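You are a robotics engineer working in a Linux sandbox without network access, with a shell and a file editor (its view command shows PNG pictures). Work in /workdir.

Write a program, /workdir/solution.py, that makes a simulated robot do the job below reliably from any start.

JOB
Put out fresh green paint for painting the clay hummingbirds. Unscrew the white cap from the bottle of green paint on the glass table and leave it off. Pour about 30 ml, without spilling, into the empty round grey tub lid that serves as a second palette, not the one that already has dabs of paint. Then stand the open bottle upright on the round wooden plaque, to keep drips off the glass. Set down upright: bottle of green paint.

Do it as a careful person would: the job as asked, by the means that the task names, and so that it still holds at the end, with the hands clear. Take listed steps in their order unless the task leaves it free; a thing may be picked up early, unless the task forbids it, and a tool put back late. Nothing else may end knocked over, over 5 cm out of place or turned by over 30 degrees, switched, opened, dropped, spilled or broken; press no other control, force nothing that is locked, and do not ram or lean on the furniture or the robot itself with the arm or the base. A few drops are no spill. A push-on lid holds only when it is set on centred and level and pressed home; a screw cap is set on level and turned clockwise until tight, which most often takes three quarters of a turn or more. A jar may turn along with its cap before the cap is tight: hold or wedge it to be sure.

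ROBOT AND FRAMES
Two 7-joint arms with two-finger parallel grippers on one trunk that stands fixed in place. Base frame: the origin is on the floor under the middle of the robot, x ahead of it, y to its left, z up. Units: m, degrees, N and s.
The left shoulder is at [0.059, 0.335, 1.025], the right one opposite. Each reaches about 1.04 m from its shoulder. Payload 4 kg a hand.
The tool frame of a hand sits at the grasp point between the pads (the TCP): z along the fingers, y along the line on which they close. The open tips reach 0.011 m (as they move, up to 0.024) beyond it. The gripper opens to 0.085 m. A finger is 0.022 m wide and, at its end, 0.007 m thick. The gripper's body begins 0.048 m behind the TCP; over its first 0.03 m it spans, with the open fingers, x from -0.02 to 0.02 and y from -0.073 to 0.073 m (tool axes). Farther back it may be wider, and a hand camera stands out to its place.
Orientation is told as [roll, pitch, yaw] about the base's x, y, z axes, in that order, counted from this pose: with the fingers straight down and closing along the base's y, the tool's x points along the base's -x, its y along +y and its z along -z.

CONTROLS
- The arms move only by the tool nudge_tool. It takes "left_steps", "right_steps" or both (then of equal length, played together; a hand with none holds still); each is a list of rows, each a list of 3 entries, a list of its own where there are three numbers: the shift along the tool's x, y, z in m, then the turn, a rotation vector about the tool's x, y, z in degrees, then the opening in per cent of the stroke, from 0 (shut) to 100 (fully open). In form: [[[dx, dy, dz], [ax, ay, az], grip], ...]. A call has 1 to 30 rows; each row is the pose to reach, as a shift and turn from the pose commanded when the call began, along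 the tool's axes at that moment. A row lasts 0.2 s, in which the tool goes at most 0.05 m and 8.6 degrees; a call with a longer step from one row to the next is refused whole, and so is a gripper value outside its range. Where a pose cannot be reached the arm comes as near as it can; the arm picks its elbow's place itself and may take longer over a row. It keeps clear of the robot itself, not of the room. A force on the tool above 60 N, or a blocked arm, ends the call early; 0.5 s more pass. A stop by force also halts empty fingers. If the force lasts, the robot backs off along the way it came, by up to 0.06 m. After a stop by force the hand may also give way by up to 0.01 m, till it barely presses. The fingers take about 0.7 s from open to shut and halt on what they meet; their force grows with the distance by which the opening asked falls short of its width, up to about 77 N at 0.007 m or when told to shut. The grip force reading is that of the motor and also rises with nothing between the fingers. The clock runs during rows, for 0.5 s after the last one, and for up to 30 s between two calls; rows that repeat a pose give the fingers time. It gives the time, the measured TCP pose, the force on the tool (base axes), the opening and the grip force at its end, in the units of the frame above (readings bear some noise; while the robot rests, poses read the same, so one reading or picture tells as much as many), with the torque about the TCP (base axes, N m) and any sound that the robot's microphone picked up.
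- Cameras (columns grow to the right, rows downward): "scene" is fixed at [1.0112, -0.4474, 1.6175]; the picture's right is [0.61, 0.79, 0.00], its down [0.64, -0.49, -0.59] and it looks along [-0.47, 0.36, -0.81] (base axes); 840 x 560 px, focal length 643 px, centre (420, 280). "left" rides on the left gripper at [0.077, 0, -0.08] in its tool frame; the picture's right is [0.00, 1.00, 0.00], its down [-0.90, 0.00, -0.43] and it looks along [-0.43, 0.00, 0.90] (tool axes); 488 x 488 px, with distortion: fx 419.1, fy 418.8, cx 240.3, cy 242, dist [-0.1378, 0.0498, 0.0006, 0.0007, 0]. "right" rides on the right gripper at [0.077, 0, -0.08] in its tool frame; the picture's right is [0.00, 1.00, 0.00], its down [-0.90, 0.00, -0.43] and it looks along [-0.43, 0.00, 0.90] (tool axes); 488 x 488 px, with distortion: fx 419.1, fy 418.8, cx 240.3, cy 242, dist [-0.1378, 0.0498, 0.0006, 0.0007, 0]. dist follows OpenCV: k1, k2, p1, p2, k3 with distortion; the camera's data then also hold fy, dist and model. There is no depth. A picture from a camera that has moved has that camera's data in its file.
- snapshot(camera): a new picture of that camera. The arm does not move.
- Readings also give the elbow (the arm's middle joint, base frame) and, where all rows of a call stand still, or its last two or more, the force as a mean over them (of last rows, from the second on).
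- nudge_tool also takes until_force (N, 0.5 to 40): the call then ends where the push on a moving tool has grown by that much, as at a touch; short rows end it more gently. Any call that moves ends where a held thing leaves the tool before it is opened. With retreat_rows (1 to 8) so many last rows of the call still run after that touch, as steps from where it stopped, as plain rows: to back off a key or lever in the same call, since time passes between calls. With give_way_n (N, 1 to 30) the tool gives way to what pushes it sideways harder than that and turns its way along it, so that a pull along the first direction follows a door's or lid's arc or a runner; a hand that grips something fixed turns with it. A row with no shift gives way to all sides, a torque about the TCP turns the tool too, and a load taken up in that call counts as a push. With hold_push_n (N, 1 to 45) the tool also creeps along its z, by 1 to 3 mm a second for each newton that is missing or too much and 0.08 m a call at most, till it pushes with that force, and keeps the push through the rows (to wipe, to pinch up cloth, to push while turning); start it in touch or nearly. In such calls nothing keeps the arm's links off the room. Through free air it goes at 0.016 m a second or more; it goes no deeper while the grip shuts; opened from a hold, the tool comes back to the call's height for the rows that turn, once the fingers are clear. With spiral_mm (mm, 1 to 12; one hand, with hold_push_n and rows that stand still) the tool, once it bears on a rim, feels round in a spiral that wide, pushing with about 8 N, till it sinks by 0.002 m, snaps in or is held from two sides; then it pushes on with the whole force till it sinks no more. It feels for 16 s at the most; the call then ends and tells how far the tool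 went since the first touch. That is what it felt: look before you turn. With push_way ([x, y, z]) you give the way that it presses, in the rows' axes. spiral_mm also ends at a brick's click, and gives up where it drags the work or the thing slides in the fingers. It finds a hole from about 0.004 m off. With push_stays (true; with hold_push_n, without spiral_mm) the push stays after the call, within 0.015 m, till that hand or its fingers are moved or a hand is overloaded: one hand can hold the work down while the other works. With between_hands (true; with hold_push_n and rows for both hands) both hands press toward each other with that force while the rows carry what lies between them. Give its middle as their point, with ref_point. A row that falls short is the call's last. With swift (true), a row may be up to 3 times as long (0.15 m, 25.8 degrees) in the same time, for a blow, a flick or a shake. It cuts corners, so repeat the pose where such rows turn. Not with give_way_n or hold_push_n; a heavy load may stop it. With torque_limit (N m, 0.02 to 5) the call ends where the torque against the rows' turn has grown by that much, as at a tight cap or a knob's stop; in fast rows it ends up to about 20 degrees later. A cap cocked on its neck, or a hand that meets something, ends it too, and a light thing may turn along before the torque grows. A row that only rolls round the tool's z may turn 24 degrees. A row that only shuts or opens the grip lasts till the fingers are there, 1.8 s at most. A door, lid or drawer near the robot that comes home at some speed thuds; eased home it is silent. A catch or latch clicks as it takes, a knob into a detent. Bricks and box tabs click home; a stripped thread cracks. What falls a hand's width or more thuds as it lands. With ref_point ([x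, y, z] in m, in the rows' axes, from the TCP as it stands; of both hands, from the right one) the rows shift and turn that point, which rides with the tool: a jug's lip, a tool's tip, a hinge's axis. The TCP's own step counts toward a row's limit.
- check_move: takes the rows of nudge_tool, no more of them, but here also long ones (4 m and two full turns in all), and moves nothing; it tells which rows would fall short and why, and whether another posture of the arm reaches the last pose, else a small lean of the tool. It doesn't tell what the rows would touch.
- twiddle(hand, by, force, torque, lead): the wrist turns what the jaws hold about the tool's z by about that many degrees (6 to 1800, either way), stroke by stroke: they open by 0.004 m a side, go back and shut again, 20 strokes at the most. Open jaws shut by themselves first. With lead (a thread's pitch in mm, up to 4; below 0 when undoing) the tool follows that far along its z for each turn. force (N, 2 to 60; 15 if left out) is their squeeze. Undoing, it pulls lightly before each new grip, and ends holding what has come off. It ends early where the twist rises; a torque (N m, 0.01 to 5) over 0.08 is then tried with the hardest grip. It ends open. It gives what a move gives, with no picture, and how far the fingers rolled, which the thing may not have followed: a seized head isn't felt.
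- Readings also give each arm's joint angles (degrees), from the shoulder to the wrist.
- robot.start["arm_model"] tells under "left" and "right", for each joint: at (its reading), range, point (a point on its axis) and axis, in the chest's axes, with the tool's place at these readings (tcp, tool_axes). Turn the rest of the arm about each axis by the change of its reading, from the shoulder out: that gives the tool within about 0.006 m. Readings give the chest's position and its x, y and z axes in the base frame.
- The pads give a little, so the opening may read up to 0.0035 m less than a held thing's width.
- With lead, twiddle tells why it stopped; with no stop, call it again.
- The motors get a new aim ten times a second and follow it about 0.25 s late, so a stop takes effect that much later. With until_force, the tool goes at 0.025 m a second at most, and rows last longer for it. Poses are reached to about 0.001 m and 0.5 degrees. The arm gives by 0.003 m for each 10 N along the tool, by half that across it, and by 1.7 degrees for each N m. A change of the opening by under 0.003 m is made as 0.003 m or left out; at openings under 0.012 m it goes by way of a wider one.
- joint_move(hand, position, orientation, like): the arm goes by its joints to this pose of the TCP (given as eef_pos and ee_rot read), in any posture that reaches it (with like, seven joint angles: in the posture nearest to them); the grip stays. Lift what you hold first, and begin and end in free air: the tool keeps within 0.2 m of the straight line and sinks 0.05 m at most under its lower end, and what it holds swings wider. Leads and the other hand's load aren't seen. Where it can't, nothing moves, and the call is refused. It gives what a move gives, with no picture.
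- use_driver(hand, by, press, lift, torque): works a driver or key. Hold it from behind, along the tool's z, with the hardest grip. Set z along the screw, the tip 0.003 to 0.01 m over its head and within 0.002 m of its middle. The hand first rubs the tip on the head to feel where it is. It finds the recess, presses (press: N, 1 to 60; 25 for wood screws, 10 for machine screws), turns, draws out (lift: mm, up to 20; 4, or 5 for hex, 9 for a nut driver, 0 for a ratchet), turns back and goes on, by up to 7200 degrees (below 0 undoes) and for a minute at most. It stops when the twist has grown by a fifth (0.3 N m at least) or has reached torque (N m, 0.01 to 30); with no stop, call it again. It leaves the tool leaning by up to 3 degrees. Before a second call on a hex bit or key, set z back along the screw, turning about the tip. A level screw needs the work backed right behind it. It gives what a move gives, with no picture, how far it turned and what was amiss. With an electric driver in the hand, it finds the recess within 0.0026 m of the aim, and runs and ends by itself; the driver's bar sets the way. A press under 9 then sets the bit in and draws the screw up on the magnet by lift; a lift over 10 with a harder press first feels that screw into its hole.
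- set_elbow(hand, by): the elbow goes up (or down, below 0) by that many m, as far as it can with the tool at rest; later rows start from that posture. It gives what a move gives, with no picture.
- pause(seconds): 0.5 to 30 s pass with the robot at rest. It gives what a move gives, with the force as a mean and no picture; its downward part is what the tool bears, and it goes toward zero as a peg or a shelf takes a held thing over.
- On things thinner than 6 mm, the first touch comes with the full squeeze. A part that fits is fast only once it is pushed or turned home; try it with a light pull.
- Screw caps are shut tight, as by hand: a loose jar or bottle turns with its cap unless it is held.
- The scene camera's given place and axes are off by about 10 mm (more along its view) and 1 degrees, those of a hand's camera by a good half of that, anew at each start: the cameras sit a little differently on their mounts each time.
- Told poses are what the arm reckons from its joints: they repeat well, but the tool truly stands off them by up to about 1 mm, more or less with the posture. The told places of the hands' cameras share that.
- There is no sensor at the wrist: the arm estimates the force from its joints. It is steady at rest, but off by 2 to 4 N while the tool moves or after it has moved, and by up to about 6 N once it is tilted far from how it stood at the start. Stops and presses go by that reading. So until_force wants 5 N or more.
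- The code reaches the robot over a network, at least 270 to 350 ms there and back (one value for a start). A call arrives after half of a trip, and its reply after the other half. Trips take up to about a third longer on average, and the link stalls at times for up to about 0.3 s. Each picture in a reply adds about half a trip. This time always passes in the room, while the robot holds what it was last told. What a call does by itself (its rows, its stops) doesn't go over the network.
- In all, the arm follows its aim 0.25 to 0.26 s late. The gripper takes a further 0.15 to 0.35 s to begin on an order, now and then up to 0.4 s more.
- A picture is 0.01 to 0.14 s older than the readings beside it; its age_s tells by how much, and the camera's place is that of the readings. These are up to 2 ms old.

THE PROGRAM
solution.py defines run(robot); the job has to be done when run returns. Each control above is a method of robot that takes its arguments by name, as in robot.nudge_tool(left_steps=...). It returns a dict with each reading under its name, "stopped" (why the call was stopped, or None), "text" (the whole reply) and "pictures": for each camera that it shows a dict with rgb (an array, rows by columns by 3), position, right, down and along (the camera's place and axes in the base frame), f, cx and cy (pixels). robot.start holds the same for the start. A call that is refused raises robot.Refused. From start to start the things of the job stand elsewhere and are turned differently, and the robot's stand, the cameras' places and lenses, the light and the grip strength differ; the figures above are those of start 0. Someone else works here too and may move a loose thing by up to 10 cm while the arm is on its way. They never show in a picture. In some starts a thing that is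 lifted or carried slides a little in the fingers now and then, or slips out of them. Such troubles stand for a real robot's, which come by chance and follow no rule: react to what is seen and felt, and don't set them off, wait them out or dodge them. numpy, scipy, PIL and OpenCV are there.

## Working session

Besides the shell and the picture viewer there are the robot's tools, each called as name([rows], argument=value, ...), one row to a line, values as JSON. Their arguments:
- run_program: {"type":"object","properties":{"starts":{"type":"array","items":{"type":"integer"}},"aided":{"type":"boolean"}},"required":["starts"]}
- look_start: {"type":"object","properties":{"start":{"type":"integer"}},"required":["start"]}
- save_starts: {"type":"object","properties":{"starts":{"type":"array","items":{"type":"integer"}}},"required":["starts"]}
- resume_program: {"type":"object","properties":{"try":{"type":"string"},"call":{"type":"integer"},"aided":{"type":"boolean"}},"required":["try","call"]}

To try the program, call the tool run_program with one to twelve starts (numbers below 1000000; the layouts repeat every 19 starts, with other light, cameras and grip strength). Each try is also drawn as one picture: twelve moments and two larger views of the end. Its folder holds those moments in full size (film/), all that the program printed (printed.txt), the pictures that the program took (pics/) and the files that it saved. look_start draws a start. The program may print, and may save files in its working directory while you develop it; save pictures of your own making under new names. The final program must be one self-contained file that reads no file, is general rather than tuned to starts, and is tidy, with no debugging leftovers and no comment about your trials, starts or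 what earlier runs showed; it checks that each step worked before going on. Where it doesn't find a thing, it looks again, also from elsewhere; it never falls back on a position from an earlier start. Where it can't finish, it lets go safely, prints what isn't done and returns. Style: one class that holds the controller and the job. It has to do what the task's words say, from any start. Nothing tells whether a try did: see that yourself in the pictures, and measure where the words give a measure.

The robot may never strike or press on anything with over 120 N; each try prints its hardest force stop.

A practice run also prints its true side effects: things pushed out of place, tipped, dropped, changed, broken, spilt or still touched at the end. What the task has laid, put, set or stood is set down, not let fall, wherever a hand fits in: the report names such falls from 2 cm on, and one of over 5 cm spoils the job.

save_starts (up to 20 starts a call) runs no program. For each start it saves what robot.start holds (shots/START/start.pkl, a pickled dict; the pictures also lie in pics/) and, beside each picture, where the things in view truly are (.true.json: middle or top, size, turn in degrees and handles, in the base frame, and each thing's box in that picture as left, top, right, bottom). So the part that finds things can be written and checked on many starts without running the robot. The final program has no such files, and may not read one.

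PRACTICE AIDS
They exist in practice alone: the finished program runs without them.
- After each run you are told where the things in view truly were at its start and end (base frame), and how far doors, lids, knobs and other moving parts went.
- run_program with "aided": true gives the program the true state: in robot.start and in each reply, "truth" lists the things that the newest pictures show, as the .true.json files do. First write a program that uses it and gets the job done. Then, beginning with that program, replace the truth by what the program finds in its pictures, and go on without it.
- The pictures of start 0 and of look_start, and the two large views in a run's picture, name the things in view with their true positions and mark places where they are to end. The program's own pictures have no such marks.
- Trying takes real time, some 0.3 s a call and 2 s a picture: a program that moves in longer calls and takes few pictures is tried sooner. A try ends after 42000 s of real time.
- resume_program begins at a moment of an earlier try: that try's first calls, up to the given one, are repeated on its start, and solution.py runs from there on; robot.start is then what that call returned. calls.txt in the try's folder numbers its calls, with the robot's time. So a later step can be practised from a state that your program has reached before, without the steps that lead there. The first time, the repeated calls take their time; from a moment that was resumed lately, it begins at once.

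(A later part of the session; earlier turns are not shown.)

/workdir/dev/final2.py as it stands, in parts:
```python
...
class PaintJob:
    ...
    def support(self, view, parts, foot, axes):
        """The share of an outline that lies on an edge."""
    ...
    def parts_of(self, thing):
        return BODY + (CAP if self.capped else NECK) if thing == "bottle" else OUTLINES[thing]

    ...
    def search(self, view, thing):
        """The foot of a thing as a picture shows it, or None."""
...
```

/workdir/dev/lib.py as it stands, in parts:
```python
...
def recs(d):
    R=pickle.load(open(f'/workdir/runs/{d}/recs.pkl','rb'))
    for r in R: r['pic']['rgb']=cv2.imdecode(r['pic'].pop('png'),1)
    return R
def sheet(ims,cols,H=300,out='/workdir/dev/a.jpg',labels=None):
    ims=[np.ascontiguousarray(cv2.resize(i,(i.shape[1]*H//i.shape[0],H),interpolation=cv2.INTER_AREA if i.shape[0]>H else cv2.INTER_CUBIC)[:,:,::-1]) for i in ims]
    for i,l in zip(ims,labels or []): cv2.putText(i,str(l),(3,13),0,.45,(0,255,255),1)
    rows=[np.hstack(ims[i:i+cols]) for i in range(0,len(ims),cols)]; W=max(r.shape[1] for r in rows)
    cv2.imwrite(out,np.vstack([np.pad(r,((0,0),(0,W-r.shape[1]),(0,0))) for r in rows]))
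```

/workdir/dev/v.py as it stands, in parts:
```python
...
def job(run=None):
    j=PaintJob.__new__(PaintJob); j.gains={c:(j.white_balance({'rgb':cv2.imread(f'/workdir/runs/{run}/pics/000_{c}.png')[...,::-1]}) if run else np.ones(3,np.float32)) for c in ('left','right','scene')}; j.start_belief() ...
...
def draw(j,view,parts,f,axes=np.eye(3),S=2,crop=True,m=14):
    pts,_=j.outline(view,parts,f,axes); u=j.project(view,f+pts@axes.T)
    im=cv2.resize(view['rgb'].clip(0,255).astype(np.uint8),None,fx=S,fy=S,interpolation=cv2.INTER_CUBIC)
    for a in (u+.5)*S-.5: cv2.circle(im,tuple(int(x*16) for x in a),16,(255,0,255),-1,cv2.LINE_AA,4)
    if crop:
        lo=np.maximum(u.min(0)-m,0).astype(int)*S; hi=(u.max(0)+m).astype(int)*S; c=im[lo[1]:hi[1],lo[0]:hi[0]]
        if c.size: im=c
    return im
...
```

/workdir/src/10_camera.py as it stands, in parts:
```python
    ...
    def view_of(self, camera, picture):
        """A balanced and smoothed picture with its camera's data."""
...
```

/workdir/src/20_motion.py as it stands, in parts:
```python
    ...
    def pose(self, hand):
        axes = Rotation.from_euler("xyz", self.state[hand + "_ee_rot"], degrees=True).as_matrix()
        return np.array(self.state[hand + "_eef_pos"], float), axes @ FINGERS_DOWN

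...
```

```bash
cd /workdir; cat src/40_job.py src/90_run.py
```

```text
    # ------------------------------------------------------------------ the job

    def survey(self):
        """Finds the front of the table and the three things."""
        views = []
        for hand in OTHER:
            self.swing(hand, *self.camera_pose(np.array([0.74, -0.22 * INWARD[hand], TABLE]), 0, 64, 0.56))
            views.append(self.look(hand))
        for thing in THINGS:
            if not any([self.sight(view, thing) for view in views]):
                self.find(thing)
        self.front = self.find_front(views) or min(place[0] for place in self.places.values()) + 0.01

    def uncap(self):
        """One hand holds the bottle on the table while the other unscrews the cap and sets it aside."""
        self.take_bottle()
        helper, start = OTHER[self.holder], self.places["bottle"]
        if self.cap_strain(helper, start) > 0.5:
            spot, heading = self.plan_standing(
                self.holder, lambda spot: self.cap_strain(helper, spot) + apart(spot, start) / 0.2)
            self.carry(spot, heading, self.check_firm_hold)
            if not self.set_down(spot):
                raise RuntimeError("the bottle does not stand on the table")
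        self.reach_for_cap(helper)
        self.unscrew(helper)
        self.put_cap_down(helper)

    def reach_for_cap(self, hand):
        """Centres the hand on the cap from two opposite views, and lowers the fingers around it."""
        heading = bearing(self.pose(self.holder)[1][:, 2])
        over = (CAP_GRASP_HEIGHT + 0.04) * UP
        self.grip(hand, AROUND_CAP)
        self.travel(hand, self.places["bottle"] + over, pointing(heading - 80, 90))
        for roll in (80, 0):
            if not self.sight(self.look(hand), "bottle"):
                raise RuntimeError("the cap is not seen from above")
            self.move(hand, self.places["bottle"] + over, pointing(heading + roll, 90))
        self.sight(self.look(self.holder), "bottle")
        down = self.line(hand, self.places["bottle"] + CAP_GRASP_HEIGHT * UP, self.pose(hand)[1], 0.005, 5.0)
        if self.follow(hand, down, until_force=12.0):
            raise RuntimeError("the fingers do not get around the cap")

    def unscrew(self, hand):
        """Turns the cap till it is off its thread, lifts it and looks at the neck."""
        self.grips[hand] = ON_CAP
        for _ in range(3):
            self.call("twiddle", hand=hand, by=-720, force=30, lead=-3)
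            if self.holds(hand, "cap"):
                break
        else:
            raise RuntimeError("the cap does not come off its thread")
        place, axes = self.pose(hand)
        stopped = self.follow(hand, self.line(hand, place + 0.03 * UP, axes, 0.005, 5.0), until_force=12.0)
        if (stopped and self.holds(hand, "cap")) or not self.neck_is_bare():
            raise RuntimeError("the cap is still on the bottle")
        self.capped = False

    def neck_is_bare(self):
        """Whether the holding hand's camera sees the green neck where the white cap was."""
        foot, axes = self.bottle_pose()
        side = np.array([[-MOUTH_RADIUS, y, z] for y in (-0.003, 0.003) for z in (0.111, 0.114, 0.117)])
        return np.median(tones(self.colours_at(self.look(self.holder), foot + side @ axes.T))[2]) > 0.09

    def put_cap_down(self, hand):
        """Sets the cap on the glass, on the hand's own side of the bottle and out of the bottle's way."""
        lid, plaque, bottle = (self.places[thing] for thing in THINGS)
        spots = self.free_spots({"lid": 0.06, "plaque": 0.06, "bottle": 0.11})
        across = ramp((bottle - spots)[:, 1] * INWARD[hand], 0.08, 0.0)
        aside = np.minimum(from_segment(spots, bottle, lid), from_segment(spots, lid, plaque))
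        strains = [self.strain(hand, [(spot + 0.12 * UP, FINGERS_DOWN)]) for spot in spots]
        spot = spots[np.argmin(apart(spots, bottle) / 0.1 + 50 * across + 2 * ramp(aside, 0.07, 0.03) + strains)]
        self.move(hand, at_height(spot, self.pose(hand)[0][2]), step=0.025)
        self.move(hand, spot + 0.04 * UP, step=0.025)
        self.lower_to_touch(hand, TABLE + CAP_GRASP_HEIGHT - CAP_FOOT)
        if self.holds(hand, "cap"):
            self.assume("cap", spot)
        else:
            print("The cap slipped out of the fingers.")
        self.grip(hand, AROUND_CAP)
        self.rise(hand, TABLE + 0.12)
        self.grip(hand, OPEN)

    def pour(self):
        """Takes the bottle over the lid and doses the paint while the other hand watches the puddle."""
        self.find("lid")
        for _ in range(4):
            self.take_bottle(self.best_hand(lambda hand: self.plan_pour(hand)[0]))
            lid, watcher = self.places["lid"], OTHER[self.holder]
            _, toward, watch = self.plan_pour(self.holder)
            self.carry(lid - MOUTH_RADIUS * level(toward[0]), toward[0] - 90 * toward[1], self.check_firm_hold)
            self.travel(watcher, *watch)
            try:
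                self.tilt_to(SAFE_TILT, lid, toward)
                self.check_firm_hold()
                if self.sight(self.look(watcher), "lid") and apart(lid, self.places["lid"]) < 0.015:
                    lid = self.places["lid"]
                    self.poured = self.dose(lid, toward)
            finally:
                self.tilt_to(0.0, lid, toward)
            lost = not self.poured and not self.sight(self.look(watcher), "lid")
            self.rise(watcher, CLEAR)
            if self.poured:
                return
            if lost:
                self.find_again("lid")
        raise RuntimeError("the lid does not stay in its place")

    def find_again(self, thing):
        """Stands the bottle well away from where a thing was, and looks for that with both hands free."""
        place = self.places[thing]
        self.put_bottle_down(lambda spot: 100.0 * (apart(spot, place) < RADIUS[thing] + 0.14))
        self.find(thing)

    def tilt_to(self, tilt, lid, toward, rest=0):
        """Turns the bottle about its lip, which stays over the lid's middle, and rests for so many rows."""
        tilts = np.linspace(self.tilt, tilt, int(abs(tilt - self.tilt) / 4) + 2)[1:].tolist() + [tilt] * rest
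        self.tilt, toward = tilt, self.within_reach(lid, toward)
        poses = [self.pour_pose(lid, toward, angle, self.in_hand) for angle in tilts]
        stopped = self.follow(self.holder, self.line(self.holder, *poses[0], 0.01, 5.0) + poses[1:])
        if stopped or not self.is_at(self.holder, *poses[-1], within=0.008):
            raise RuntimeError(f"the pouring hand does not get to its pose: {stopped or 'it is out of reach'}")

    def within_reach(self, lid, toward):
        """The way to tilt, turned as far as the arm needs it with the bottle as it now lies in the fingers."""
        planned, side = toward
        for heading in planned + side * np.arange(30):
            poses = [self.pour_pose(lid, (heading, side), tilt, self.in_hand) for tilt in (60, 90, 120)]
            if max(self.stretch(self.holder, *pose) for pose in poses) < 0.718:
                break
        return heading, side

    def measure_paint(self):
        """The millilitres in the lid, or None if the lid has been moved."""
        view = self.look(OTHER[self.holder])
        foot = self.search(view, "lid")
        if foot is None or apart(foot, self.places["lid"]) > 0.012:
            return None
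        self.millilitres = (self.puddle_area(view) / PUDDLE) ** 1.25
        return self.millilitres

    def dose(self, lid, toward):
        """Pours, lets the puddle settle and tops it up till it is right. Returns False if the lid is moved."""
        self.pouring = True
        for _ in range(20):
            if self.measure_paint() is None:
                return False
            if self.millilitres > DOSE - SHORTFALL:
                return True
            self.trickle(lid, toward)
            self.tilt_to(SAFE_TILT, lid, toward)
            self.call("pause", seconds=6)
        raise RuntimeError("the puddle does not grow")

    def trickle(self, lid, toward):
        """Keeps up a thin stream by tilting on from the last tilt, little by little, till the dose is all but out.

        It also ends where the stream stalls: thick paint that is tilted much further from rest comes in a gush.
        """
        clock, tilt, flowing = self.state["clock"], self.last_tilt, self.last_tilt
        while tilt < FULL_TILT:
            self.tilt_to(tilt, lid, toward, rest=2)
            self.last_tilt = tilt
            before, amount = self.millilitres, self.measure_paint()
            if amount is None:
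                return
            gain, period, clock = amount - before, self.state["clock"] - clock, self.state["clock"]
            if gain > 0.5 or amount == 0:
                flowing = tilt
            if amount + gain / 2 + AFTERFLOW > DOSE or tilt > flowing + 2:
                return
            wanted = np.clip((DOSE - amount) / 9, 0.75, 1.4)  # ml a second
            longest = np.clip((DOSE - amount) / 10, 0.3, 1.2)  # degrees; each lets out about 4.5 ml
            tilt += 3.0 if amount == 0 else np.clip(1.7 * wanted - 0.9 * gain / period, 0.0, longest)
            self.check_firm_hold(slack=1.6)
        raise RuntimeError("the bottle gives no more paint")

    def stand_on_plaque(self):
        """Sets the bottle on the middle of the plaque, watched from the side, and looks at the result."""
        for _ in range(5):
            self.take_bottle(self.best_hand(lambda hand: self.plan_heading(hand, self.places["plaque"])[0]))
            plaque, watcher = self.places["plaque"], OTHER[self.holder]
            if self.hover_over_plaque() and self.lower_onto_plaque():
                break
            self.rise(watcher, CLEAR)
            if apart(plaque, self.places["plaque"]) < 0.012:
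                self.find_again("plaque")
        else:
            raise RuntimeError("the bottle could not be brought over the plaque")
        self.release()
        views = [self.look(hand) for hand in OTHER]
        self.rise(watcher, CLEAR)
        seen = [any([self.sight(view, thing) for view in views]) for thing in ("plaque", "bottle")]
        if not all(seen) or apart(self.places["bottle"], self.places["plaque"]) > 0.018:
            raise RuntimeError("the bottle is not seen on the plaque")
        self.stood = True

    def hover_over_plaque(self):
        """Carries the bottle to the plaque's place. Returns whether the other hand sees it still there."""
        plaque, watcher, inward = self.places["plaque"], OTHER[self.holder], INWARD[self.holder]
        heading = self.plan_heading(self.holder, plaque)[1]
        self.carry(plaque, heading, self.check_firm_hold)
        self.travel(watcher, *self.plan_watch(watcher, plaque, heading - 85 * inward, 36, 0.34)[1])
        seen = self.sight(self.look(watcher), "plaque")
        if not seen:  # the bottle and its shadow may hide it
            self.carry(plaque - [0, 0.1 * inward, 0], heading, self.check_firm_hold)
            seen = self.sight(self.look(watcher), "plaque")
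            self.carry(plaque, heading, self.check_firm_hold)
        return seen and apart(plaque, self.places["plaque"]) < 0.012

    def lower_onto_plaque(self):
        """Returns whether the bottle came to stand at the plaque's height and on its middle."""
        stands = self.set_down(self.places["plaque"] + PLAQUE_HEIGHT * UP)
        self.sight(self.look(OTHER[self.holder]), "plaque")
        return stands and apart(self.places["bottle"], self.places["plaque"]) < 0.012

    def let_go(self):
        """Sets down what the hands hold, and takes them out of the way."""
        for hand in OTHER:
            if hand != self.holder:
                if self.holds(hand, "cap") and not self.capped:
                    self.put_cap_down(hand)
                self.grip(hand, OPEN)
                self.rise(hand, CLEAR)
        if self.holder and self.lifted and self.holds(self.holder, "bottle"):
            try:
                self.put_bottle_down(lambda spot: 0.0)
            except (RuntimeError, self.robot.Refused):
                if self.holds(self.holder, "bottle"):
                    self.lower_to_touch(self.holder, TABLE + GRASP_HEIGHT)
        if self.holder:
            self.release()

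    def steps_left(self):
        missing = [thing for thing in THINGS if thing not in self.places]
        steps = [(missing or self.front is None, self.survey, "finding the things"),
                 (self.capped, self.uncap, "taking the cap off"),
                 (not self.poured, self.pour, "pouring the paint"),
                 (not self.stood, self.stand_on_plaque, "standing the bottle on the plaque")]
        return [(step, name) for is_open, step, name in steps if is_open]

    def run(self):
        """Does the steps in their order. After a setback it lets go and takes the step up again."""
        setbacks = 0
        while self.steps_left() and setbacks < 10:
            step, name = self.steps_left()[0]
            if not self.attempt(step, name):
                setbacks += 1
                self.attempt(self.let_go, "letting go")
        left = "; ".join(name for _, name in self.steps_left())
        print(f"Not done: {left}." if left else "Done.", f"About {self.millilitres:.0f} ml of paint are in the lid.")

    @staticmethod
    def attempt(step, name):
        try:
            step()
        except Exception as setback:
            print(f"Setback in {name}: {setback}.")
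            return False
        return True


def run(robot):
    PaintJob(robot).run()
```

```bash
cd /workdir; cat dev/v.py dev/trace.py dev/holdseq.py dev/spots.py; ls runs
```

```text
from lib import *
import glob,time
def build(extra=''):
    src=open('/workdir/src/00_head.py').read()+'\nclass PaintJob:\n'+''.join(open(f).read() for f in sorted(glob.glob('/workdir/src/[1-8]*.py')+glob.glob('/workdir/src/05*.py')))
    G={}; exec(compile(src+extra,'job','exec'),G); return G
G=build(); globals().update({k:v for k,v in G.items() if k[0]!='_'})
def job(run=None):
    j=PaintJob.__new__(PaintJob); j.gains={c:(j.white_balance({'rgb':cv2.imread(f'/workdir/runs/{run}/pics/000_{c}.png')[...,::-1]}) if run else np.ones(3,np.float32)) for c in ('left','right','scene')}; j.start_belief(); j.capped=True; j.pouring=False; return j
def foot(r,n):
    t=r['T'][n]; return np.array([*t['centre'][:2],t['foot_top_z'][0] if n=='bottle' else TABLE])
def draw(j,view,parts,f,axes=np.eye(3),S=2,crop=True,m=14):
    pts,_=j.outline(view,parts,f,axes); u=j.project(view,f+pts@axes.T)
    im=cv2.resize(view['rgb'].clip(0,255).astype(np.uint8),None,fx=S,fy=S,interpolation=cv2.INTER_CUBIC)
    for a in (u+.5)*S-.5: cv2.circle(im,tuple(int(x*16) for x in a),16,(255,0,255),-1,cv2.LINE_AA,4)
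    if crop:
        lo=np.maximum(u.min(0)-m,0).astype(int)*S; hi=(u.max(0)+m).astype(int)*S; c=im[lo[1]:hi[1],lo[0]:hi[0]]
        if c.size: im=c
    return im
RUNS=['009_start1','009_start4','009_start12']+['010_start%d'%i for i in (21,22,24,25,26,27,29,30,33,36)]


import pickle, traceback
class Dev(PaintJob):
    """logs calls; compares with truth where given"""
    def __init__(s,robot):
        super().__init__(robot); s.log=open('log.txt','w'); s.T={}; s.depth=0; s.recs=[]; s.upd(robot.start); s.n=0
    def p(s,*a): print('  '*s.depth+' '.join(str(np.round(x,4).tolist()) if isinstance(x,(np.ndarray,float)) else str(x) for x in a),file=s.log,flush=True)
    def upd(s,r):
        for t in r.get('truth') or []:
            n={'bottle of green paint':'bottle','spare tub lid':'lid','round wooden plaque':'plaque'}.get(t['name'])
            if n: s.T[n]=t
    def call(s,control,**k):
        r=super().call(control,**k); s.n+=1
        if r['stopped']: s.p('STOP',control,r['clock'],r['stopped'])
        for w in ('sound','heard','thud'):
            if w in r['text']: s.p('SOUND',r['clock'],[l for l in r['text'].split('\n') if w in l]); break
        return r
    def look(s,camera):
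        r=s.robot.snapshot(camera=camera); s.upd(r); s.n+=1; p=dict(r['pictures'][camera]); v=s.view_of(camera,p); p['png']=cv2.imencode('.png',p.pop('rgb'))[1]
        import sys; tag=sys._getframe(1).f_code.co_name
        s.recs.append(dict(tag=tag,cam=camera,pic=p,T=dict(s.T),belief=s.belief.copy(),places=s.places,capped=s.capped,tilt=s.tilt,in_hand=s.in_hand,state={k:v for k,v in s.state.items() if k.startswith(('left','right','clock'))}))
        v['n']=len(s.recs)-1; return v
    def fit_standing(s,view,thing,foot,*a):
        f,sup=super().fit_standing(view,thing,foot,*a); s.fits.append((round(float(sup*s.likeness(view,thing,f[None])[0]),2),round(sup,2))); return f,sup
    def search(s,view,thing):
        s.fits=[]; return super().search(view,thing)
    def sight(s,view,thing):
        old=s.places.get(thing); r=super().sight(view,thing); new=s.places.get(thing)
        e=((new-s.T[thing]['centre'])[:2]*1e3).round(1) if r and thing in s.T else ''
        s.p('sight #%d'%view['n'],view['camera'],thing,r,new,'moved %.1f'%(apart(old,new)*1e3) if old is not None else '','err',e,sorted(s.fits)[::-1][:2]); return r
    def check_hold(s):
        s.sup=[]; h=s.holder
        try: super().check_hold()
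        finally:
            f,a=s.in_hand; f0,a0=s.nominal_in_hand(); bf,ba=s.bottle_pose(); b=s.T.get('bottle')
            s.p('hold #%d'%(len(s.recs)-1),s.state['clock'],'op',s.state[h+'_opening'],'slid',((f-f0+GRASP_HEIGHT*(a-a0)[:,2])*1e3).round(1),'lean',turn_between(a0,a).round(1),s.sup,
               *(('err',((bf+.0615*ba[:,2]-b['centre'])*1e3).round(1),'tilt',round(np.degrees(np.arccos(ba[2,2])),1),b['tilt']) if b else ()))
    def support(s,*a):
        r=super().support(*a); getattr(s,'sup',[]).append(round(r,2)); return r
    def lower_to_touch(s,hand,expected):
        r=super().lower_to_touch(hand,expected); s.p('touch',hand,r,s.state[hand+'_ft_force']); return r
    def measure_paint(s):
        r=super().measure_paint(); s.p('paint #%d'%(len(s.recs)-1),s.state['clock'],'tilt %.1f'%s.tilt,r if r is None else 'ml %.1f area %.1f'%(r,PUDDLE*r**.8),max(s.fits)); return r
def _wrap(name):
    def f(s,*a,**k):
        s.p('>',name,s.state['clock'],'call',s.n,*[x for x in a if isinstance(x,(str,float,np.ndarray)) and np.size(x)<4]); s.depth+=1
        try: return getattr(PaintJob,name)(s,*a,**k)
        except Exception as e: s.p('EXC',repr(e)[:200]); raise
        finally: s.depth-=1
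    setattr(Dev,name,f)
for _n in 'survey uncap pour stand_on_plaque let_go find approach close_on_bottle carry set_down put_bottle_down release reach_for_cap unscrew put_cap_down dose'.split(): _wrap(_n)
def run(robot):
    d=Dev(robot)
    try: d.run()
    except Exception as e: d.p(traceback.format_exc()); print('CRASH',repr(e)[:200])
    d.p('end',d.state['clock'],'front',d.front,d.places)
    pickle.dump(d.recs,open('recs.pkl','wb'))
from v import *
import sys,json
run=sys.argv[1]
fs=sorted(glob.glob(f'/workdir/runs/{run}/pics/*_right.png'))
a,b=int(sys.argv[2]),int(sys.argv[3])
ims=[];L=[]
for f in fs[a:b]:
    j=json.load(open(f[:-3]+'json')); ims.append(cv2.imread(f)[...,::-1].copy()); L.append(f[-13:-10]+' y%.2f z%.3f'%tuple(j['position'][1:]))
print(len(fs))
sheet(ims,6,290,out='/workdir/dev/b.jpg',labels=L)
from v import *
from lib import start,truth
FR=[.638,.686,.69,.638,.638,.638,.69,.69,.638,.638,.638,.586,.69,.642,.642,.69,.638,.638,.638]
class R: pass
N={'bottle of green paint':'bottle','spare tub lid':'lid','round wooden plaque':'plaque'}
def capspot(d,hand):
    lid, plaque, bottle = (d.places[thing] for thing in THINGS)
    spots = d.free_spots({"lid": 0.06, "plaque": 0.06, "bottle": 0.11})
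    across = ramp((bottle - spots)[:, 1] * INWARD[hand], 0.08, 0.0)
    aside = np.minimum(from_segment(spots, bottle, lid), from_segment(spots, lid, plaque))
    strains = [d.strain(hand, [(spot + 0.12 * UP, FINGERS_DOWN)]) for spot in spots]
    i=np.argmin(apart(spots, bottle) / 0.1 + 50 * across + 2 * ramp(aside, 0.07, 0.03) + strains)
    return spots[i],across[i],aside[i]
for i in range(19):
    r=R(); r.start=start(i); d=PaintJob(r); d.front=FR[i]
    for t in truth(i).values():
        if t['name'] in N: d.assume(N[t['name']],np.array([*t['centre'][:2],TABLE]))
    b=d.places['bottle']; s0=d.cap_strain('left',b); spot=b
    if s0>.5: spot,h=d.plan_standing('right',lambda q:d.cap_strain('left',q)+apart(q,b)/.2)
    d.assume('bottle',spot); c,ac,asd=capspot(d,'left')
    print(i,'front',FR[i],'lid',d.places['lid'][:2].round(2),'b',b[:2].round(2),'%.1f'%s0,'->',spot[:2].round(3),'wrist %.3f'%d.stretch('left',spot+.172*UP,FINGERS_DOWN),'| cap',c[:2].round(3),'across %.1f aside %.3f'%(ac,asd),'wrist %.3f high %.3f'%(d.stretch('left',c+.12*UP,FINGERS_DOWN),d.stretch('left',c+.17*UP,FINGERS_DOWN)))
002_start0
003_start0
004_start0
005_start0
006_start0
007_start0
008_start1
008_start12
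008_start4
009_start1
009_start12
009_start4
010_start21
010_start22
010_start24
010_start25
010_start26
010_start27
010_start29
010_start30
010_start33
010_start36
011_start22
012_start22
013_start22
014_start38
014_start40
014_start41
014_start43
014_start47
014_start51
014_start53
014_start54
015_start38
015_start40
015_start41
015_start47
015_start51
015_start53
016_start57
016_start58
016_start59
016_start60
016_start61
016_start62
016_start63
016_start64
016_start65
016_start66
016_start67
016_start68
017_start69
017_start70
017_start71
017_start72
017_start73
017_start74
017_start75
017_start76
017_start77
017_start78
017_start79
017_start80
018_start57
018_start59
018_start60
018_start61
018_start62
018_start64
018_start66
018_start67
018_start68
018_start70
018_start73
018_start74
019_start81
019_start82
019_start83
019_start84
019_start85
019_start86
019_start87
019_start88
019_start89
019_start90
019_start91
019_start92
020_start20023
020_start315007
020_start4711
020_start777001
020_start902345
020_start93
020_start94
020_start95
020_start96
020_start97
020_start98
020_start99
021_start4711
022_start4711
022_start57
022_start68
022_start72
022_start76
022_start80
023_start4711
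023_start57
023_start68
023_start72
023_start76
023_start80
024_start100
024_start101
024_start102
024_start103
024_start104
024_start105
024_start106
024_start107
024_start108
024_start109
024_start110
024_start111
025_start103
026_start100
026_start103
026_start108
026_start72
026_start75
026_start80
026_start97
027_start108
027_start66
027_start72
027_start76
027_start77
027_start80
028_start108
028_start72
028_start76
028_start80
029_start103
029_start75
029_start77
029_start97
```

```bash
cd /workdir; cat dev/lib.py; grep -n "hold\|EXC\|> " runs/028_start72/log.txt | head -150
```

```text
import pickle,cv2,numpy as np,json
from scipy.spatial.transform import Rotation as Rot
R0=np.diag([-1.,1,-1])
def rot(e): return Rot.from_euler('xyz',e,degrees=True).as_matrix()@R0
def start(i): return pickle.load(open(f'/workdir/shots/{i}/start.pkl','rb'))
def truth(i): return {x['name']:x for x in json.load(open(f'/workdir/shots/{i}/pics/000_scene.true.json'))['things'][::-1]}
def proj(p,X):
    X=np.asarray(X,float); M=np.array([p['right'],p['down'],p['along']])
    c=(X-np.array(p['position']))@M.T
    x,y=c[...,0]/c[...,2],c[...,1]/c[...,2]
    if 'dist' in p:
        k1,k2,p1,p2,k3=p['dist'];r=x*x+y*y;g=1+k1*r+k2*r*r+k3*r**3
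        x,y=x*g+2*p1*x*y+p2*(r+2*x*x),y*g+p1*(r+2*y*y)+2*p2*x*y
    return np.stack([p['f']*x+p['cx'],p.get('fy',p['f'])*y+p['cy']],-1)
def load(f):
    p=json.load(open(f[:-4]+'.json')); p={k:(np.array(v) if isinstance(v,list) else v) for k,v in p.items()}
    p['rgb']=cv2.imread(f)[:,:,::-1].copy(); return p
def rect(p,c,z,half=.08,res=.0005):
    g=np.arange(-half,half,res); X,Y=np.meshgrid(c[0]+g,c[1]+g,indexing='ij')
    u=proj(p,np.stack([X,Y,np.full_like(X,z)],-1)).astype(np.float32)
    return cv2.remap(p['rgb'],u[...,0],u[...,1],cv2.INTER_LINEAR)
def recs(d):
    R=pickle.load(open(f'/workdir/runs/{d}/recs.pkl','rb'))
    for r in R: r['pic']['rgb']=cv2.imdecode(r['pic'].pop('png'),1)
    return R
def sheet(ims,cols,H=300,out='/workdir/dev/a.jpg',labels=None):
    ims=[np.ascontiguousarray(cv2.resize(i,(i.shape[1]*H//i.shape[0],H),interpolation=cv2.INTER_AREA if i.shape[0]>H else cv2.INTER_CUBIC)[:,:,::-1]) for i in ims]
    for i,l in zip(ims,labels or []): cv2.putText(i,str(l),(3,13),0,.45,(0,255,255),1)
    rows=[np.hstack(ims[i:i+cols]) for i in range(0,len(ims),cols)]; W=max(r.shape[1] for r in rows)
    cv2.imwrite(out,np.vstack([np.pad(r,((0,0),(0,W-r.shape[1]),(0,0))) for r in rows]))
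1:> survey 0.0 call 0
8:> uncap 22.1 call 4
9:  > approach 22.1 call 4 right
15:  > close_on_bottle 38.3 call 15 right
17:    hold #8 40.8 op 0.0422 slid [-0.9, 0.1, -0.2] lean [-0.0, 0.0, 0.0] [0.54, 0.53, 0.56] err [-4.4, -3.4, -0.5] tilt 0.1 0
18:  > carry 40.8 call 18 [0.668, 0.1, 0.74] 25.5039
19:    hold #9 43.8 op 0.0422 slid [-1.0, 0.5, -0.1] lean [-0.0, 0.1, 0.0] [0.6] err [-4.3, -3.0, -0.5] tilt 0.2 0
20:    hold #10 45.6 op 0.0422 slid [-0.6, 0.1, -0.2] lean [-0.0, 0.2, 0.0] [0.6] err [-5.2, -3.2, -0.5] tilt 0.2 0
21:    hold #11 48.4 op 0.0422 slid [-0.6, -0.2, 0.4] lean [-0.0, -0.9, 0.0] [0.56] err [-3.6, -3.7, -0.5] tilt 1.0 0
22:    hold #12 51.1 op 0.0422 slid [-0.8, 0.5, -0.2] lean [-0.0, -0.0, 0.0] [0.58] err [-4.2, -3.7, -0.1] tilt 0.8 1
23:    hold #13 53.7 op 0.0422 slid [-0.8, 0.5, 0.3] lean [0.0, -0.0, 0.0] [0.59] err [-3.8, -4.2, -0.5] tilt 0.4 0
24:  > set_down 53.7 call 28 [0.668, 0.1, 0.74]
27:    hold #14 58.7 op 0.0422 slid [-0.9, 0.4, 0.2] lean [0.0, 0.0, 0.0] [0.54, 0.54, 0.55, 0.56] err [-3.9, -3.7, -0.6] tilt 0.3 0
28:  > reach_for_cap 58.7 call 31 left
32:  > unscrew 81.7 call 40 left
34:  > put_cap_down 118.3 call 43 left
37:> pour 131.7 call 49
38:  > find 131.7 call 49 lid
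40:  > carry 141.8 call 52 [0.7984, 0.2277, 0.74]
41:    hold #20 144.3 op 0.0416 slid [-0.6, -1.0, 2.4] lean [0.0, 0.9, 0.0] [0.68] err [-0.3, -1.3, -0.4] tilt 0.8 0
42:    hold #21 147.0 op 0.0416 slid [-0.7, -0.7, 2.2] lean [0.0, 0.8, 0.0] [0.62] err [-0.6, -1.5, -0.4] tilt 0.3 1
43:    hold #22 149.8 op 0.0416 slid [-0.4, -1.1, 2.1] lean [0.0, 0.7, 0.0] [0.61] err [-1.4, -0.0, -1.1] tilt 0.1 1
44:  hold #23 163.8 op 0.0413 slid [-5.8, -0.0, 0.2] lean [-0.0, -2.1, 0.0] [0.6] err [-1.3, -1.5, -1.4] tilt 45.0 45
46:  > dose 163.8 call 63 [0.7944, 0.2412, 0.74]
49:    hold #27 168.1 op 0.0413 slid [-5.8, 0.1, 0.2] lean [-0.0, -2.6, 0.0] [0.51, 0.51, 0.51, 0.51, 0.21] err [-0.6, -1.1, -1.2] tilt 62.4 62
51:    hold #29 171.5 op 0.0413 slid [-5.9, -0.3, 0.3] lean [-0.0, -2.6, 0.0] [0.49, 0.49, 0.49, 0.5, 0.23] err [-0.7, -0.9, -0.8] tilt 65.3 65
53:    hold #31 174.9 op 0.0413 slid [-5.7, 0.1, 0.3] lean [-0.0, -2.6, 0.0] [0.48, 0.47, 0.47, 0.47, 0.22] err [-1.5, -1.2, -0.8] tilt 68.2 68
55:    hold #33 178.3 op 0.0413 slid [-5.7, 0.1, 0.5] lean [-0.0, -2.6, 0.0] [0.47, 0.47, 0.47, 0.47, 0.21] err [-1.2, -1.0, -1.5] tilt 71.4 71
57:    hold #35 181.6 op 0.0413 slid [-6.0, -0.1, 0.6] lean [-0.0, -2.7, 0.0] [0.49, 0.51, 0.49, 0.5, 0.21] err [-1.0, -1.6, -1.7] tilt 74.2 74
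59:    hold #37 184.9 op 0.0413 slid [-6.2, 0.8, 1.1] lean [-0.0, -3.1, 0.0] [0.46, 0.44, 0.44, 0.44, 0.45] err [-0.3, -1.3, -1.1] tilt 77.2 77
61:    hold #39 188.2 op 0.0413 slid [-6.4, 0.2, 0.3] lean [-0.0, -2.2, 0.0] [0.49, 0.51, 0.45, 0.47, 0.45] err [-0.6, -2.2, -1.7] tilt 80.6 81
63:    hold #41 191.5 op 0.0413 slid [-5.5, -0.2, -0.6] lean [-0.0, -3.2, 0.0] [0.43, 0.43, 0.43, 0.43, 0.43] err [-1.9, -1.1, -1.9] tilt 83.2 83
65:    hold #43 195.0 op 0.0413 slid [-5.5, -0.2, 1.3] lean [-0.0, -4.0, 0.0] [0.4, 0.41, 0.23, 0.4, 0.4] err [-0.4, -0.7, -1.5] tilt 86.3 86
67:    hold #45 198.4 op 0.0413 slid [-5.4, 0.7, 1.1] lean [-0.0, -4.2, 0.0] [0.4, 0.39, 0.27, 0.4, 0.39] err [-0.3, -0.4, -0.8] tilt 87.4 87
69:    hold #47 201.9 op 0.0413 slid [-5.5, -0.2, -0.5] lean [-0.0, -3.0, 0.0] [0.44, 0.44, 0.37, 0.43, 0.23] err [-1.5, -1.1, -1.3] tilt 88.7 89
71:    hold #49 205.3 op 0.0413 slid [-3.0, 3.2, 18.1] lean [-0.0, 17.3, 0.0] [0.38, 0.39, 0.39, 0.38, 0.39] err [17.6, 1.7, 1.6] tilt 89.5 89
73:    hold #51 209.3 op 0.0413 slid [-0.6, 2.2, 13.3] lean [-0.0, 15.8, 0.0] [0.34, 0.29, 0.28, 0.25, 0.26] err [11.4, 7.0, 1.5] tilt 90.3 90
76:> stand_on_plaque 229.8 call 110
77:  > carry 229.8 call 110 [0.7985, -0.2779, 0.74] 4.4154
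78:    hold #54 231.2 op 0.0413 slid [-16.5, -0.6, 24.6] lean [-0.0, 24.8, 0.0] [0.32, 0.31, 0.31, 0.29, 0.31] err [26.4, 3.7, -7.8] tilt 8.9 19
79:    EXC RuntimeError('the bottle has slid in the fingers')
80:  EXC RuntimeError('the bottle has slid in the fingers')
81:> let_go 231.2 call 112
82:  > put_bottle_down 233.3 call 113
83:    > carry 233.3 call 113 [0.778, 0.13, 0.74] 22.865
84:      hold #55 234.7 op 0.0413 slid [-16.4, -0.7, 25.9] lean [-0.0, 24.4, 0.0] [0.33, 0.34, 0.33, 0.34, 0.3] err [28.4, 4.1, -3.1] tilt 0.5 28
85:      hold #56 238.1 op 0.0413 slid [-16.8, -0.5, 26.3] lean [-0.0, 24.1, 0.0] [0.32, 0.32, 0.32, 0.32, 0.22] err [27.6, 10.0, -3.4] tilt 0.1 27
86:    > set_down 238.1 call 117 [0.778, 0.13, 0.74]
92:      hold #57 248.4 op 0.0413 slid [-27.4, -0.8, -5.0] lean [-0.0, 30.6, 0.0] [0.34, 0.34, 0.32, 0.35, 0.37] err [1.1, -0.3, -21.0] tilt 7.0 27
93:    EXC RuntimeError('the bottle does not stand on the table')
99:  > release 256.0 call 127
100:> stand_on_plaque 262.2 call 130
101:  > approach 262.2 call 130 right
103:  > approach 268.3 call 134 right
109:  > close_on_bottle 289.0 call 147 right
111:    hold #65 292.0 op 0.0416 slid [-0.5, -0.8, 0.1] lean [0.0, 0.7, -0.0] [0.61] err [-1.3, -0.8, -0.6] tilt 0.7 0
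112:  > carry 292.0 call 150 [0.7983, -0.2777, 0.74] 4.4364
113:    hold #66 295.2 op 0.0416 slid [-1.3, -0.1, -0.6] lean [-0.0, 0.8, -0.0] [0.62] err [-0.8, -1.1, -0.4] tilt 0.1 1
114:    hold #67 298.0 op 0.0416 slid [-1.0, -0.5, 0.6] lean [-0.0, 0.7, 0.0] [0.64] err [-0.5, -0.6, -0.1] tilt 0.3 0
115:    hold #68 300.9 op 0.0413 slid [-5.0, -1.1, -1.8] lean [-0.0, -2.2, -0.0] [0.58] err [-0.5, -0.5, -0.3] tilt 3.3 4
116:    hold #69 303.7 op 0.0413 slid [-4.2, -1.7, -1.3] lean [-0.0, -2.3, -0.0] [0.61] err [-0.5, -0.6, -0.2] tilt 0.3 1
117:    hold #70 307.4 op 0.0413 slid [-4.5, -1.9, -1.2] lean [-0.0, -2.2, -0.0] [0.59] err [-0.9, -0.5, -0.2] tilt 0.2 0
119:  > set_down 318.9 call 163 [0.8006, -0.2745, 0.752]
122:    hold #72 323.4 op 0.0413 slid [-4.6, -1.3, -2.0] lean [-0.0, -2.2, -0.0] [0.61] err [-0.7, -0.3, -0.5] tilt 0.4 0
124:  > release 323.4 call 167
```

```bash
cd /workdir; for r in runs/02[2-9]*; do [ -f $r/recs.pkl ] && python - <<EOF
import re
L=[l for l in open('$r/log.txt') if 'hold #' in l]
s=[max(eval(re.search(r'\] (\[[^\]]*\])( err|$)',l.strip()).group(1)) or [0]) for l in L]
import numpy as np
print('$r',len(L),'min %.2f med %.2f'%(min(s),np.median(s)), 'truth' if 'err' in L[0] else '')
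EOF
done; nproc
```

```text
runs/022_start4711 29 min 0.53 med 0.58 truth
runs/022_start57 24 min 0.56 med 0.59 truth
runs/022_start68 23 min 0.53 med 0.62 truth
runs/022_start72 29 min 0.38 med 0.55 truth
runs/022_start76 26 min 0.52 med 0.59 truth
runs/022_start80 28 min 0.56 med 0.64 truth
runs/023_start4711 29 min 0.54 med 0.56 truth
runs/023_start57 28 min 0.55 med 0.60 truth
runs/023_start68 24 min 0.54 med 0.61 truth
runs/023_start72 27 min 0.50 med 0.55 truth
runs/023_start76 23 min 0.48 med 0.58 truth
runs/023_start80 28 min 0.55 med 0.62 truth
runs/026_start100 29 min 0.54 med 0.65 truth
runs/026_start103 30 min 0.53 med 0.61 truth
runs/026_start108 33 min 0.55 med 0.61 truth
runs/026_start72 37 min 0.48 med 0.55 truth
runs/026_start75 28 min 0.52 med 0.63 truth
runs/026_start80 32 min 0.55 med 0.62 truth
runs/026_start97 35 min 0.46 med 0.58 truth
runs/027_start108 31 min 0.55 med 0.64 truth
runs/027_start66 23 min 0.45 med 0.54 truth
runs/027_start72 30 min 0.49 med 0.55 truth
runs/027_start76 27 min 0.51 med 0.56 truth
runs/027_start77 30 min 0.51 med 0.59 truth
runs/027_start80 32 min 0.57 med 0.64 truth
runs/028_start108 32 min 0.55 med 0.63 truth
runs/028_start72 35 min 0.32 med 0.56 truth
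runs/028_start76 27 min 0.51 med 0.57 truth
runs/028_start80 32 min 0.58 med 0.64 truth
runs/029_start103 36 min 0.53 med 0.65 truth
runs/029_start75 33 min 0.55 med 0.64 truth
runs/029_start77 6 min 0.58 med 0.60 truth
runs/029_start97 35 min 0.48 med 0.62 truth
2
```

```bash
cd /workdir/dev; cat > h1.py <<'EOF'
from v import *
import sys
run=sys.argv[1]; idx=[int(a) for a in sys.argv[2:]]
R=recs(run); j=job(run)
ims=[];L=[]
for i in idx:
    r=R[i]; j.belief=r['belief']; j.capped=r['capped']; j.state=r['state']; v=j.view_of(r['cam'],r['pic'])
    place,axes=j.pose(r['cam']); f,a=r['in_hand']
    ims.append(draw(j,v,j.parts_of('bottle'),place+axes@f,axes@a,S=1,crop=False)); L.append('#%d prev %.2f'%(i,j.support(v,j.parts_of('bottle'),place+axes@f,axes@a)))
sheet(ims,3,488,labels=L)
EOF
python h1.py 028_start72 23 41 47 49 51 54
```

```text
(no output)
```

View /workdir/dev/a.jpg

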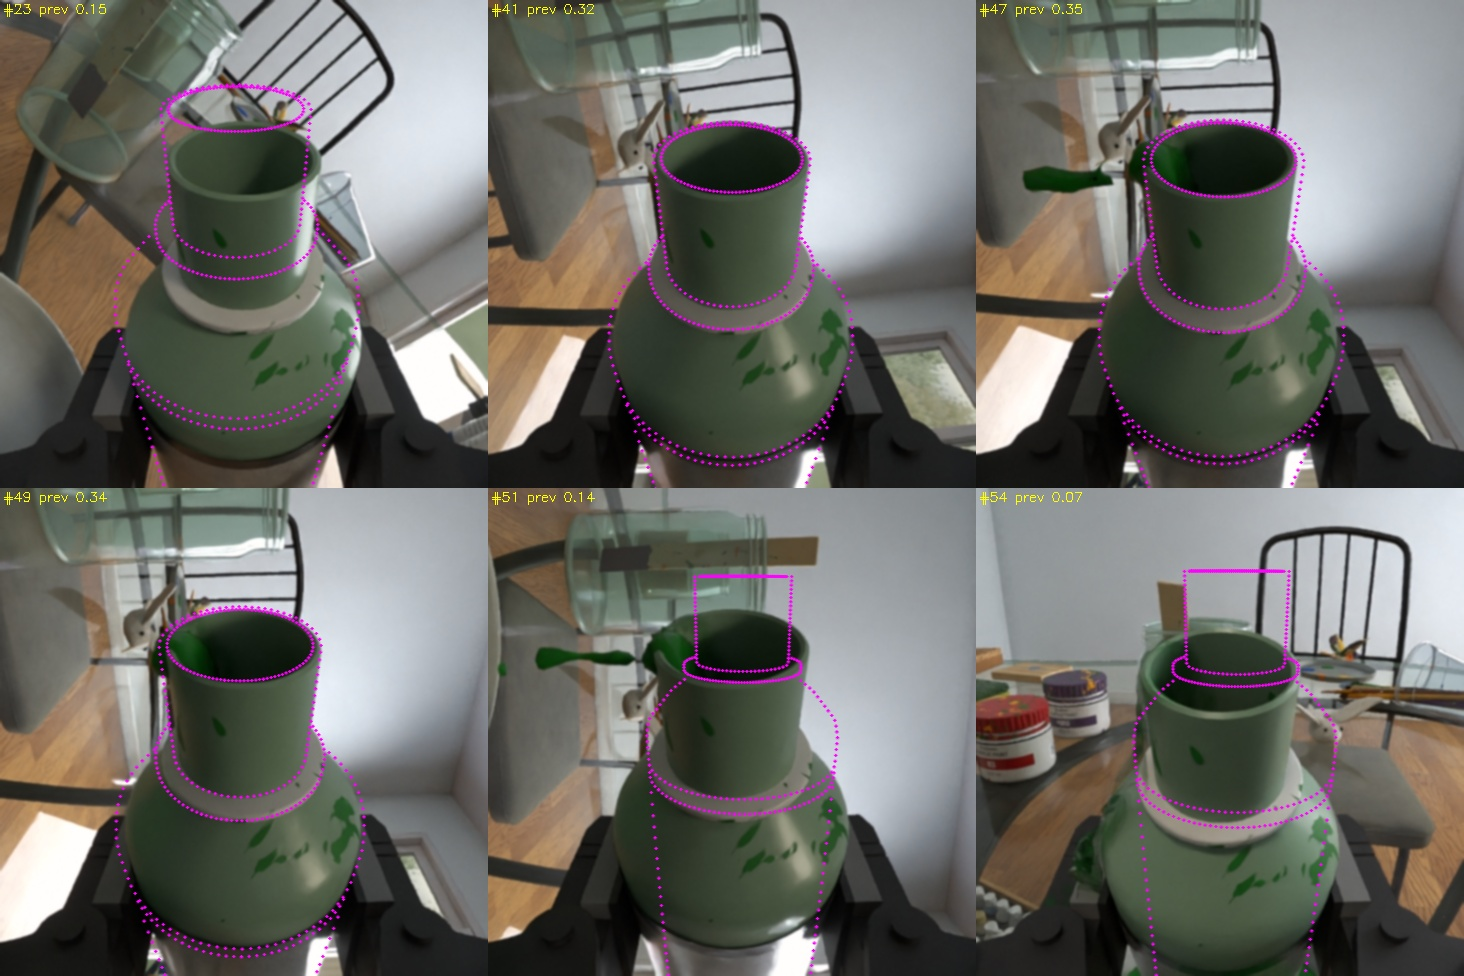

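```bash
cd /workdir; grep -h "hold #" runs/02[2-9]*/log.txt runs/01[5-9]*/log.txt 2>/dev/null | python -c "
import sys,re,numpy as np
prev=None
rows=[]
for l in sys.stdin:
    m=re.search(r'slid (\[.*?\]) lean (\[.*?\])',l)
    if not m: continue
    s=np.array(eval(m.group(1))); a=np.array(eval(m.group(2)))
    if prev is not None and np.linalg.norm(s)>np.linalg.norm(prev[0])+2.5: print((s-prev[0]).round(1),(a-prev[1]).round(1),l.strip()[:170])
    prev=(s,a)
"
```

```text
[-3.3 -0.4 -1.7] [ 0.  -3.5  0. ] hold #47 245.8 op 0.0413 slid [-4.7, -0.9, -2.5] lean [0.0, -4.8, -0.0] [0.63] err [-0.1, 1.1, -0.1] tilt 3.7 3
[-2.6  0.5 -1.5] [ 0.  -2.5  0. ] hold #59 255.6 op 0.0417 slid [-6.9, 1.6, -3.4] lean [0.0, -4.2, 0.0] [0.69] err [0.4, -2.2, -0.1] tilt 2.4 2
[-3.8 -1.2 -2.8] [ 0.  -2.5  0. ] hold #57 230.7 op 0.042 slid [-5.3, -0.1, -1.5] lean [-0.0, -3.5, 0.0] [0.73] err [-1.0, -1.1, 0.2] tilt 2.6 2
[ 0.7 -1.3  3.6] [0.  0.4 0. ] hold #20 144.5 op 0.0416 slid [0.1, -1.2, 4.1] lean [0.0, 1.1, -0.0] [0.61] err [-0.9, -1.0, -0.6] tilt 0.6 0
[-4.4 -1.1 -4.1] [ 0.  -2.1  0. ] hold #54 231.3 op 0.0417 slid [-5.5, 0.6, -3.7] lean [-0.0, -3.6, -0.0] [0.65] err [0.2, -0.1, -0.9] tilt 2.0 3
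[-2.7  0.2 -2.3] [ 0.  -1.2  0. ] hold #10 50.8 op 0.0415 slid [-3.4, -1.0, -2.0] lean [0.0, -0.9, 0.0] [0.62] err [1.6, 1.2, 0.4] tilt 1.2 2
[-2.3  0.8 -2. ] [ 0.  -2.5  0. ] hold #19 151.0 op 0.0415 slid [-5.8, -1.0, -4.4] lean [0.0, -3.5, -0.0] [0.71] err [0.0, 0.5, 0.4] tilt 2.4 2
[ 1.1 -2.  -4.6] [ 0. -2.  0.] hold #56 245.4 op 0.0413 slid [-5.4, -2.2, -9.0] lean [0.0, -5.4, -0.0] [0.64] err [0.7, 1.6, -0.1] tilt 2.4 2
[-4.3 -0.5 -3.4] [ 0.  -3.4  0. ] hold #60 257.6 op 0.0413 slid [-10.0, -1.7, -12.8] lean [0.0, -8.6, -0.0] [0.58] err [-0.2, 1.4, -0.1] tilt 3.6 4
[-5.9 -0.4 -5.8] [ 0.  -6.1  0. ] hold #54 235.2 op 0.0408 slid [-7.2, 0.7, -7.8] lean [0.0, -6.5, 0.0] [0.64] err [3.7, 0.3, -0.0] tilt 6.1 5
[-5.4  1.1 -1.9] [-0.  -2.8  0. ] hold #23 163.8 op 0.0413 slid [-5.8, -0.0, 0.2] lean [-0.0, -2.1, 0.0] [0.6] err [-1.3, -1.5, -1.4] tilt 45.0 45
[ 2.5  3.4 18.6] [ 0.  20.3  0. ] hold #49 205.3 op 0.0413 slid [-3.0, 3.2, 18.1] lean [-0.0, 17.3, 0.0] [0.38, 0.39, 0.39, 0.38, 0.39] err [17.6, 1.7, 1.6] tilt 89.5 89
[-15.9  -2.8  11.3] [0. 9. 0.] hold #54 231.2 op 0.0413 slid [-16.5, -0.6, 24.6] lean [-0.0, 24.8, 0.0] [0.32, 0.31, 0.31, 0.29, 0.31] err [26.4, 3.7, -7.8] tilt 8.9 19
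[-4.  -0.6 -2.4] [ 0.  -2.9 -0. ] hold #68 300.9 op 0.0413 slid [-5.0, -1.1, -1.8] lean [-0.0, -2.2, -0.0] [0.58] err [-0.5, -0.5, -0.3] tilt 3.3 4
[-3.   0.8 -0.6] [ 0.  -1.9  0. ] hold #10 50.2 op 0.0417 slid [-3.8, 2.0, -0.2] lean [-0.0, -2.0, -0.0] [0.66] err [1.4, -1.9, 0.1] tilt 2.0 2
[-4.4  0.3 -2.5] [ 0.  -3.9 -0. ] hold #18 146.9 op 0.0417 slid [-8.9, 1.3, -4.7] lean [0.0, -5.7, -0.0] [0.71] err [0.6, -2.5, -0.1] tilt 4.0 4
[-2.3  0.6 -1.3] [ 0.  -1.6  0. ] hold #21 166.1 op 0.0417 slid [-11.0, 2.1, -5.0] lean [0.0, -7.9, 0.0] [0.67] err [1.9, -2.9, 0.9] tilt 44.8 45
[-2.6 -0.8 -8.3] [ 0.  -3.7  0. ] hold #48 219.4 op 0.0411 slid [-14.1, 1.0, -12.2] lean [0.0, -12.1, 0.0] [0.63] err [0.4, -2.5, 0.0] tilt 3.6 4
[-4.7  0.6 -3.7] [-0.  -4.2  0. ] hold #73 324.7 op 0.0417 slid [-4.9, 1.1, -3.0] lean [-0.0, -4.4, -0.0] [0.73] err [0.6, -1.8, -0.3] tilt 4.5 4
[-4.  -0.2 -3.1] [ 0.  -5.4  0. ] hold #70 310.3 op 0.0417 slid [-7.1, 0.4, -3.3] lean [-0.0, -5.7, -0.0] [0.61] err [1.6, 0.0, -0.1] tilt 5.4 4
[-4.  -0.3 -3.8] [ 0. -3. -0.] hold #72 316.2 op 0.0412 slid [-11.1, -0.1, -6.8] lean [-0.0, -8.7, -0.0] [0.63] err [1.3, 0.3, 0.2] tilt 3.0 3
[-1.4  0.7  2.3] [ 0.  -5.6 -0. ] hold #12 50.0 op 0.0413 slid [-3.7, 1.1, 3.5] lean [0.0, -6.9, -0.0] [0.62] err [7.6, 3.2, 0.3] tilt 5.5 1
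[-4.1  1.4 -1.8] [-0.  -1.7  0. ] hold #11 52.2 op 0.0415 slid [-4.2, -0.6, -2.3] lean [-0.0, -2.7, -0.0] [0.59] err [0.7, 1.1, -0.4] tilt 1.7 2
[-3.4  0.  -1.9] [ 0. -3.  0.] hold #18 145.8 op 0.0415 slid [-7.5, -1.2, -4.6] lean [0.0, -5.5, -0.0] [0.72] err [-0.6, 1.5, -0.3] tilt 2.7 2
[ 0.4 -4.   1.6] [ 0.  -0.9  0. ] hold #8 42.1 op 0.0423 slid [-0.6, -4.2, 3.0] lean [0.0, -0.5, 0.0] [0.66] err [-5.1, 3.6, -0.8] tilt 0.2 0
[-1.7  0.9 -3.8] [0.  1.1 0. ] hold #14 132.6 op 0.0416 slid [-2.7, 1.1, -2.9] lean [0.0, 0.1, -0.0] [0.68] err [0.9, -0.9, -0.7] tilt 1.0 1
[0.1 1.3 2.5] [ 0.  -0.8  0. ] hold #19 145.3 op 0.0422 slid [-0.6, 2.0, 3.1] lean [0.0, 0.8, 0.0] [0.71] err [-0.8, -2.3, -0.2] tilt 0.8 1
[-1.8 -1.1 -3.3] [ 0.  -0.6  0. ] hold #59 249.8 op 0.0415 slid [-3.3, -0.4, -3.8] lean [0.0, -1.4, 0.0] [0.71] err [-1.2, -0.0, -0.2] tilt 0.5 1
[ 0.8 -2.   5.6] [0. 0. 0.] hold #19 168.7 op 0.0432 slid [-0.0, 0.4, 5.9] lean [0.0, 1.1, -0.0] [0.76] err [-1.1, -1.3, -0.4] tilt 0.1 1
[-1.2  0.4 -3.9] [ 0.  -0.1  0. ] hold #19 143.9 op 0.0429 slid [-1.7, 1.3, -3.4] lean [-0.0, -0.0, -0.0] [0.75]
[-5.2 -0.1 -3. ] [ 0.  -2.5  0. ] hold #62 244.7 op 0.0412 slid [-6.5, 0.1, -4.7] lean [0.0, -2.6, -0.0] [0.65]
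[-2.9  0.2 -2.6] [ 0.  -1.6  0. ] hold #64 251.1 op 0.0416 slid [-5.0, -0.5, -4.4] lean [0.0, -3.7, -0.0] [0.7]
[-3.6  0.1 -1.9] [ 0.  -2.4  0. ] hold #21 146.1 op 0.0413 slid [-4.9, -0.0, -3.8] lean [-0.0, -2.0, 0.0] [0.65]
[-5.6 -0.5 -1. ] [ 0.  -4.6  0. ] hold #15 63.6 op 0.0415 slid [-6.2, -1.0, -0.0] lean [-0.0, -5.4, -0.0] [0.56] err [2.7, -0.2, -0.0] tilt 4.9 2
[-4.1 -0.5 -1.4] [ 0.  -2.3  0. ] hold #24 187.3 op 0.042 slid [-4.8, -0.2, -0.9] lean [0.0, -2.4, 0.0] [0.74] err [1.8, 0.0, 0.5] tilt 2.1 2
[-1.7 -2.2 -3.4] [ 0.  -3.1  0. ] hold #75 326.9 op 0.0413 slid [-3.4, -0.4, -6.3] lean [-0.0, -5.7, 0.0] [0.58] err [-0.1, -0.7, -0.3] tilt 3.1 2
[-2.9 -0.3 -2.6] [ 0.  -3.1  0. ] hold #76 326.0 op 0.0422 slid [-3.2, -0.9, -3.0] lean [0.0, -2.8, -0.0] [0.67] err [1.0, 0.1, 0.6] tilt 3.2 3
[-3.2  0.7 -1.8] [ 0.  -2.7  0. ] hold #80 341.8 op 0.0414 slid [-6.7, 0.4, -5.0] lean [0.0, -5.3, -0.0] [0.66] err [2.0, -0.1, 0.9] tilt 2.7 2
[-2.8 -0.9 -1.9] [ 0.  -2.2  0. ] hold #81 346.3 op 0.0414 slid [-9.5, -0.5, -6.9] lean [0.0, -7.5, -0.0] [0.66] err [0.7, -1.1, 0.4] tilt 2.1 2
```

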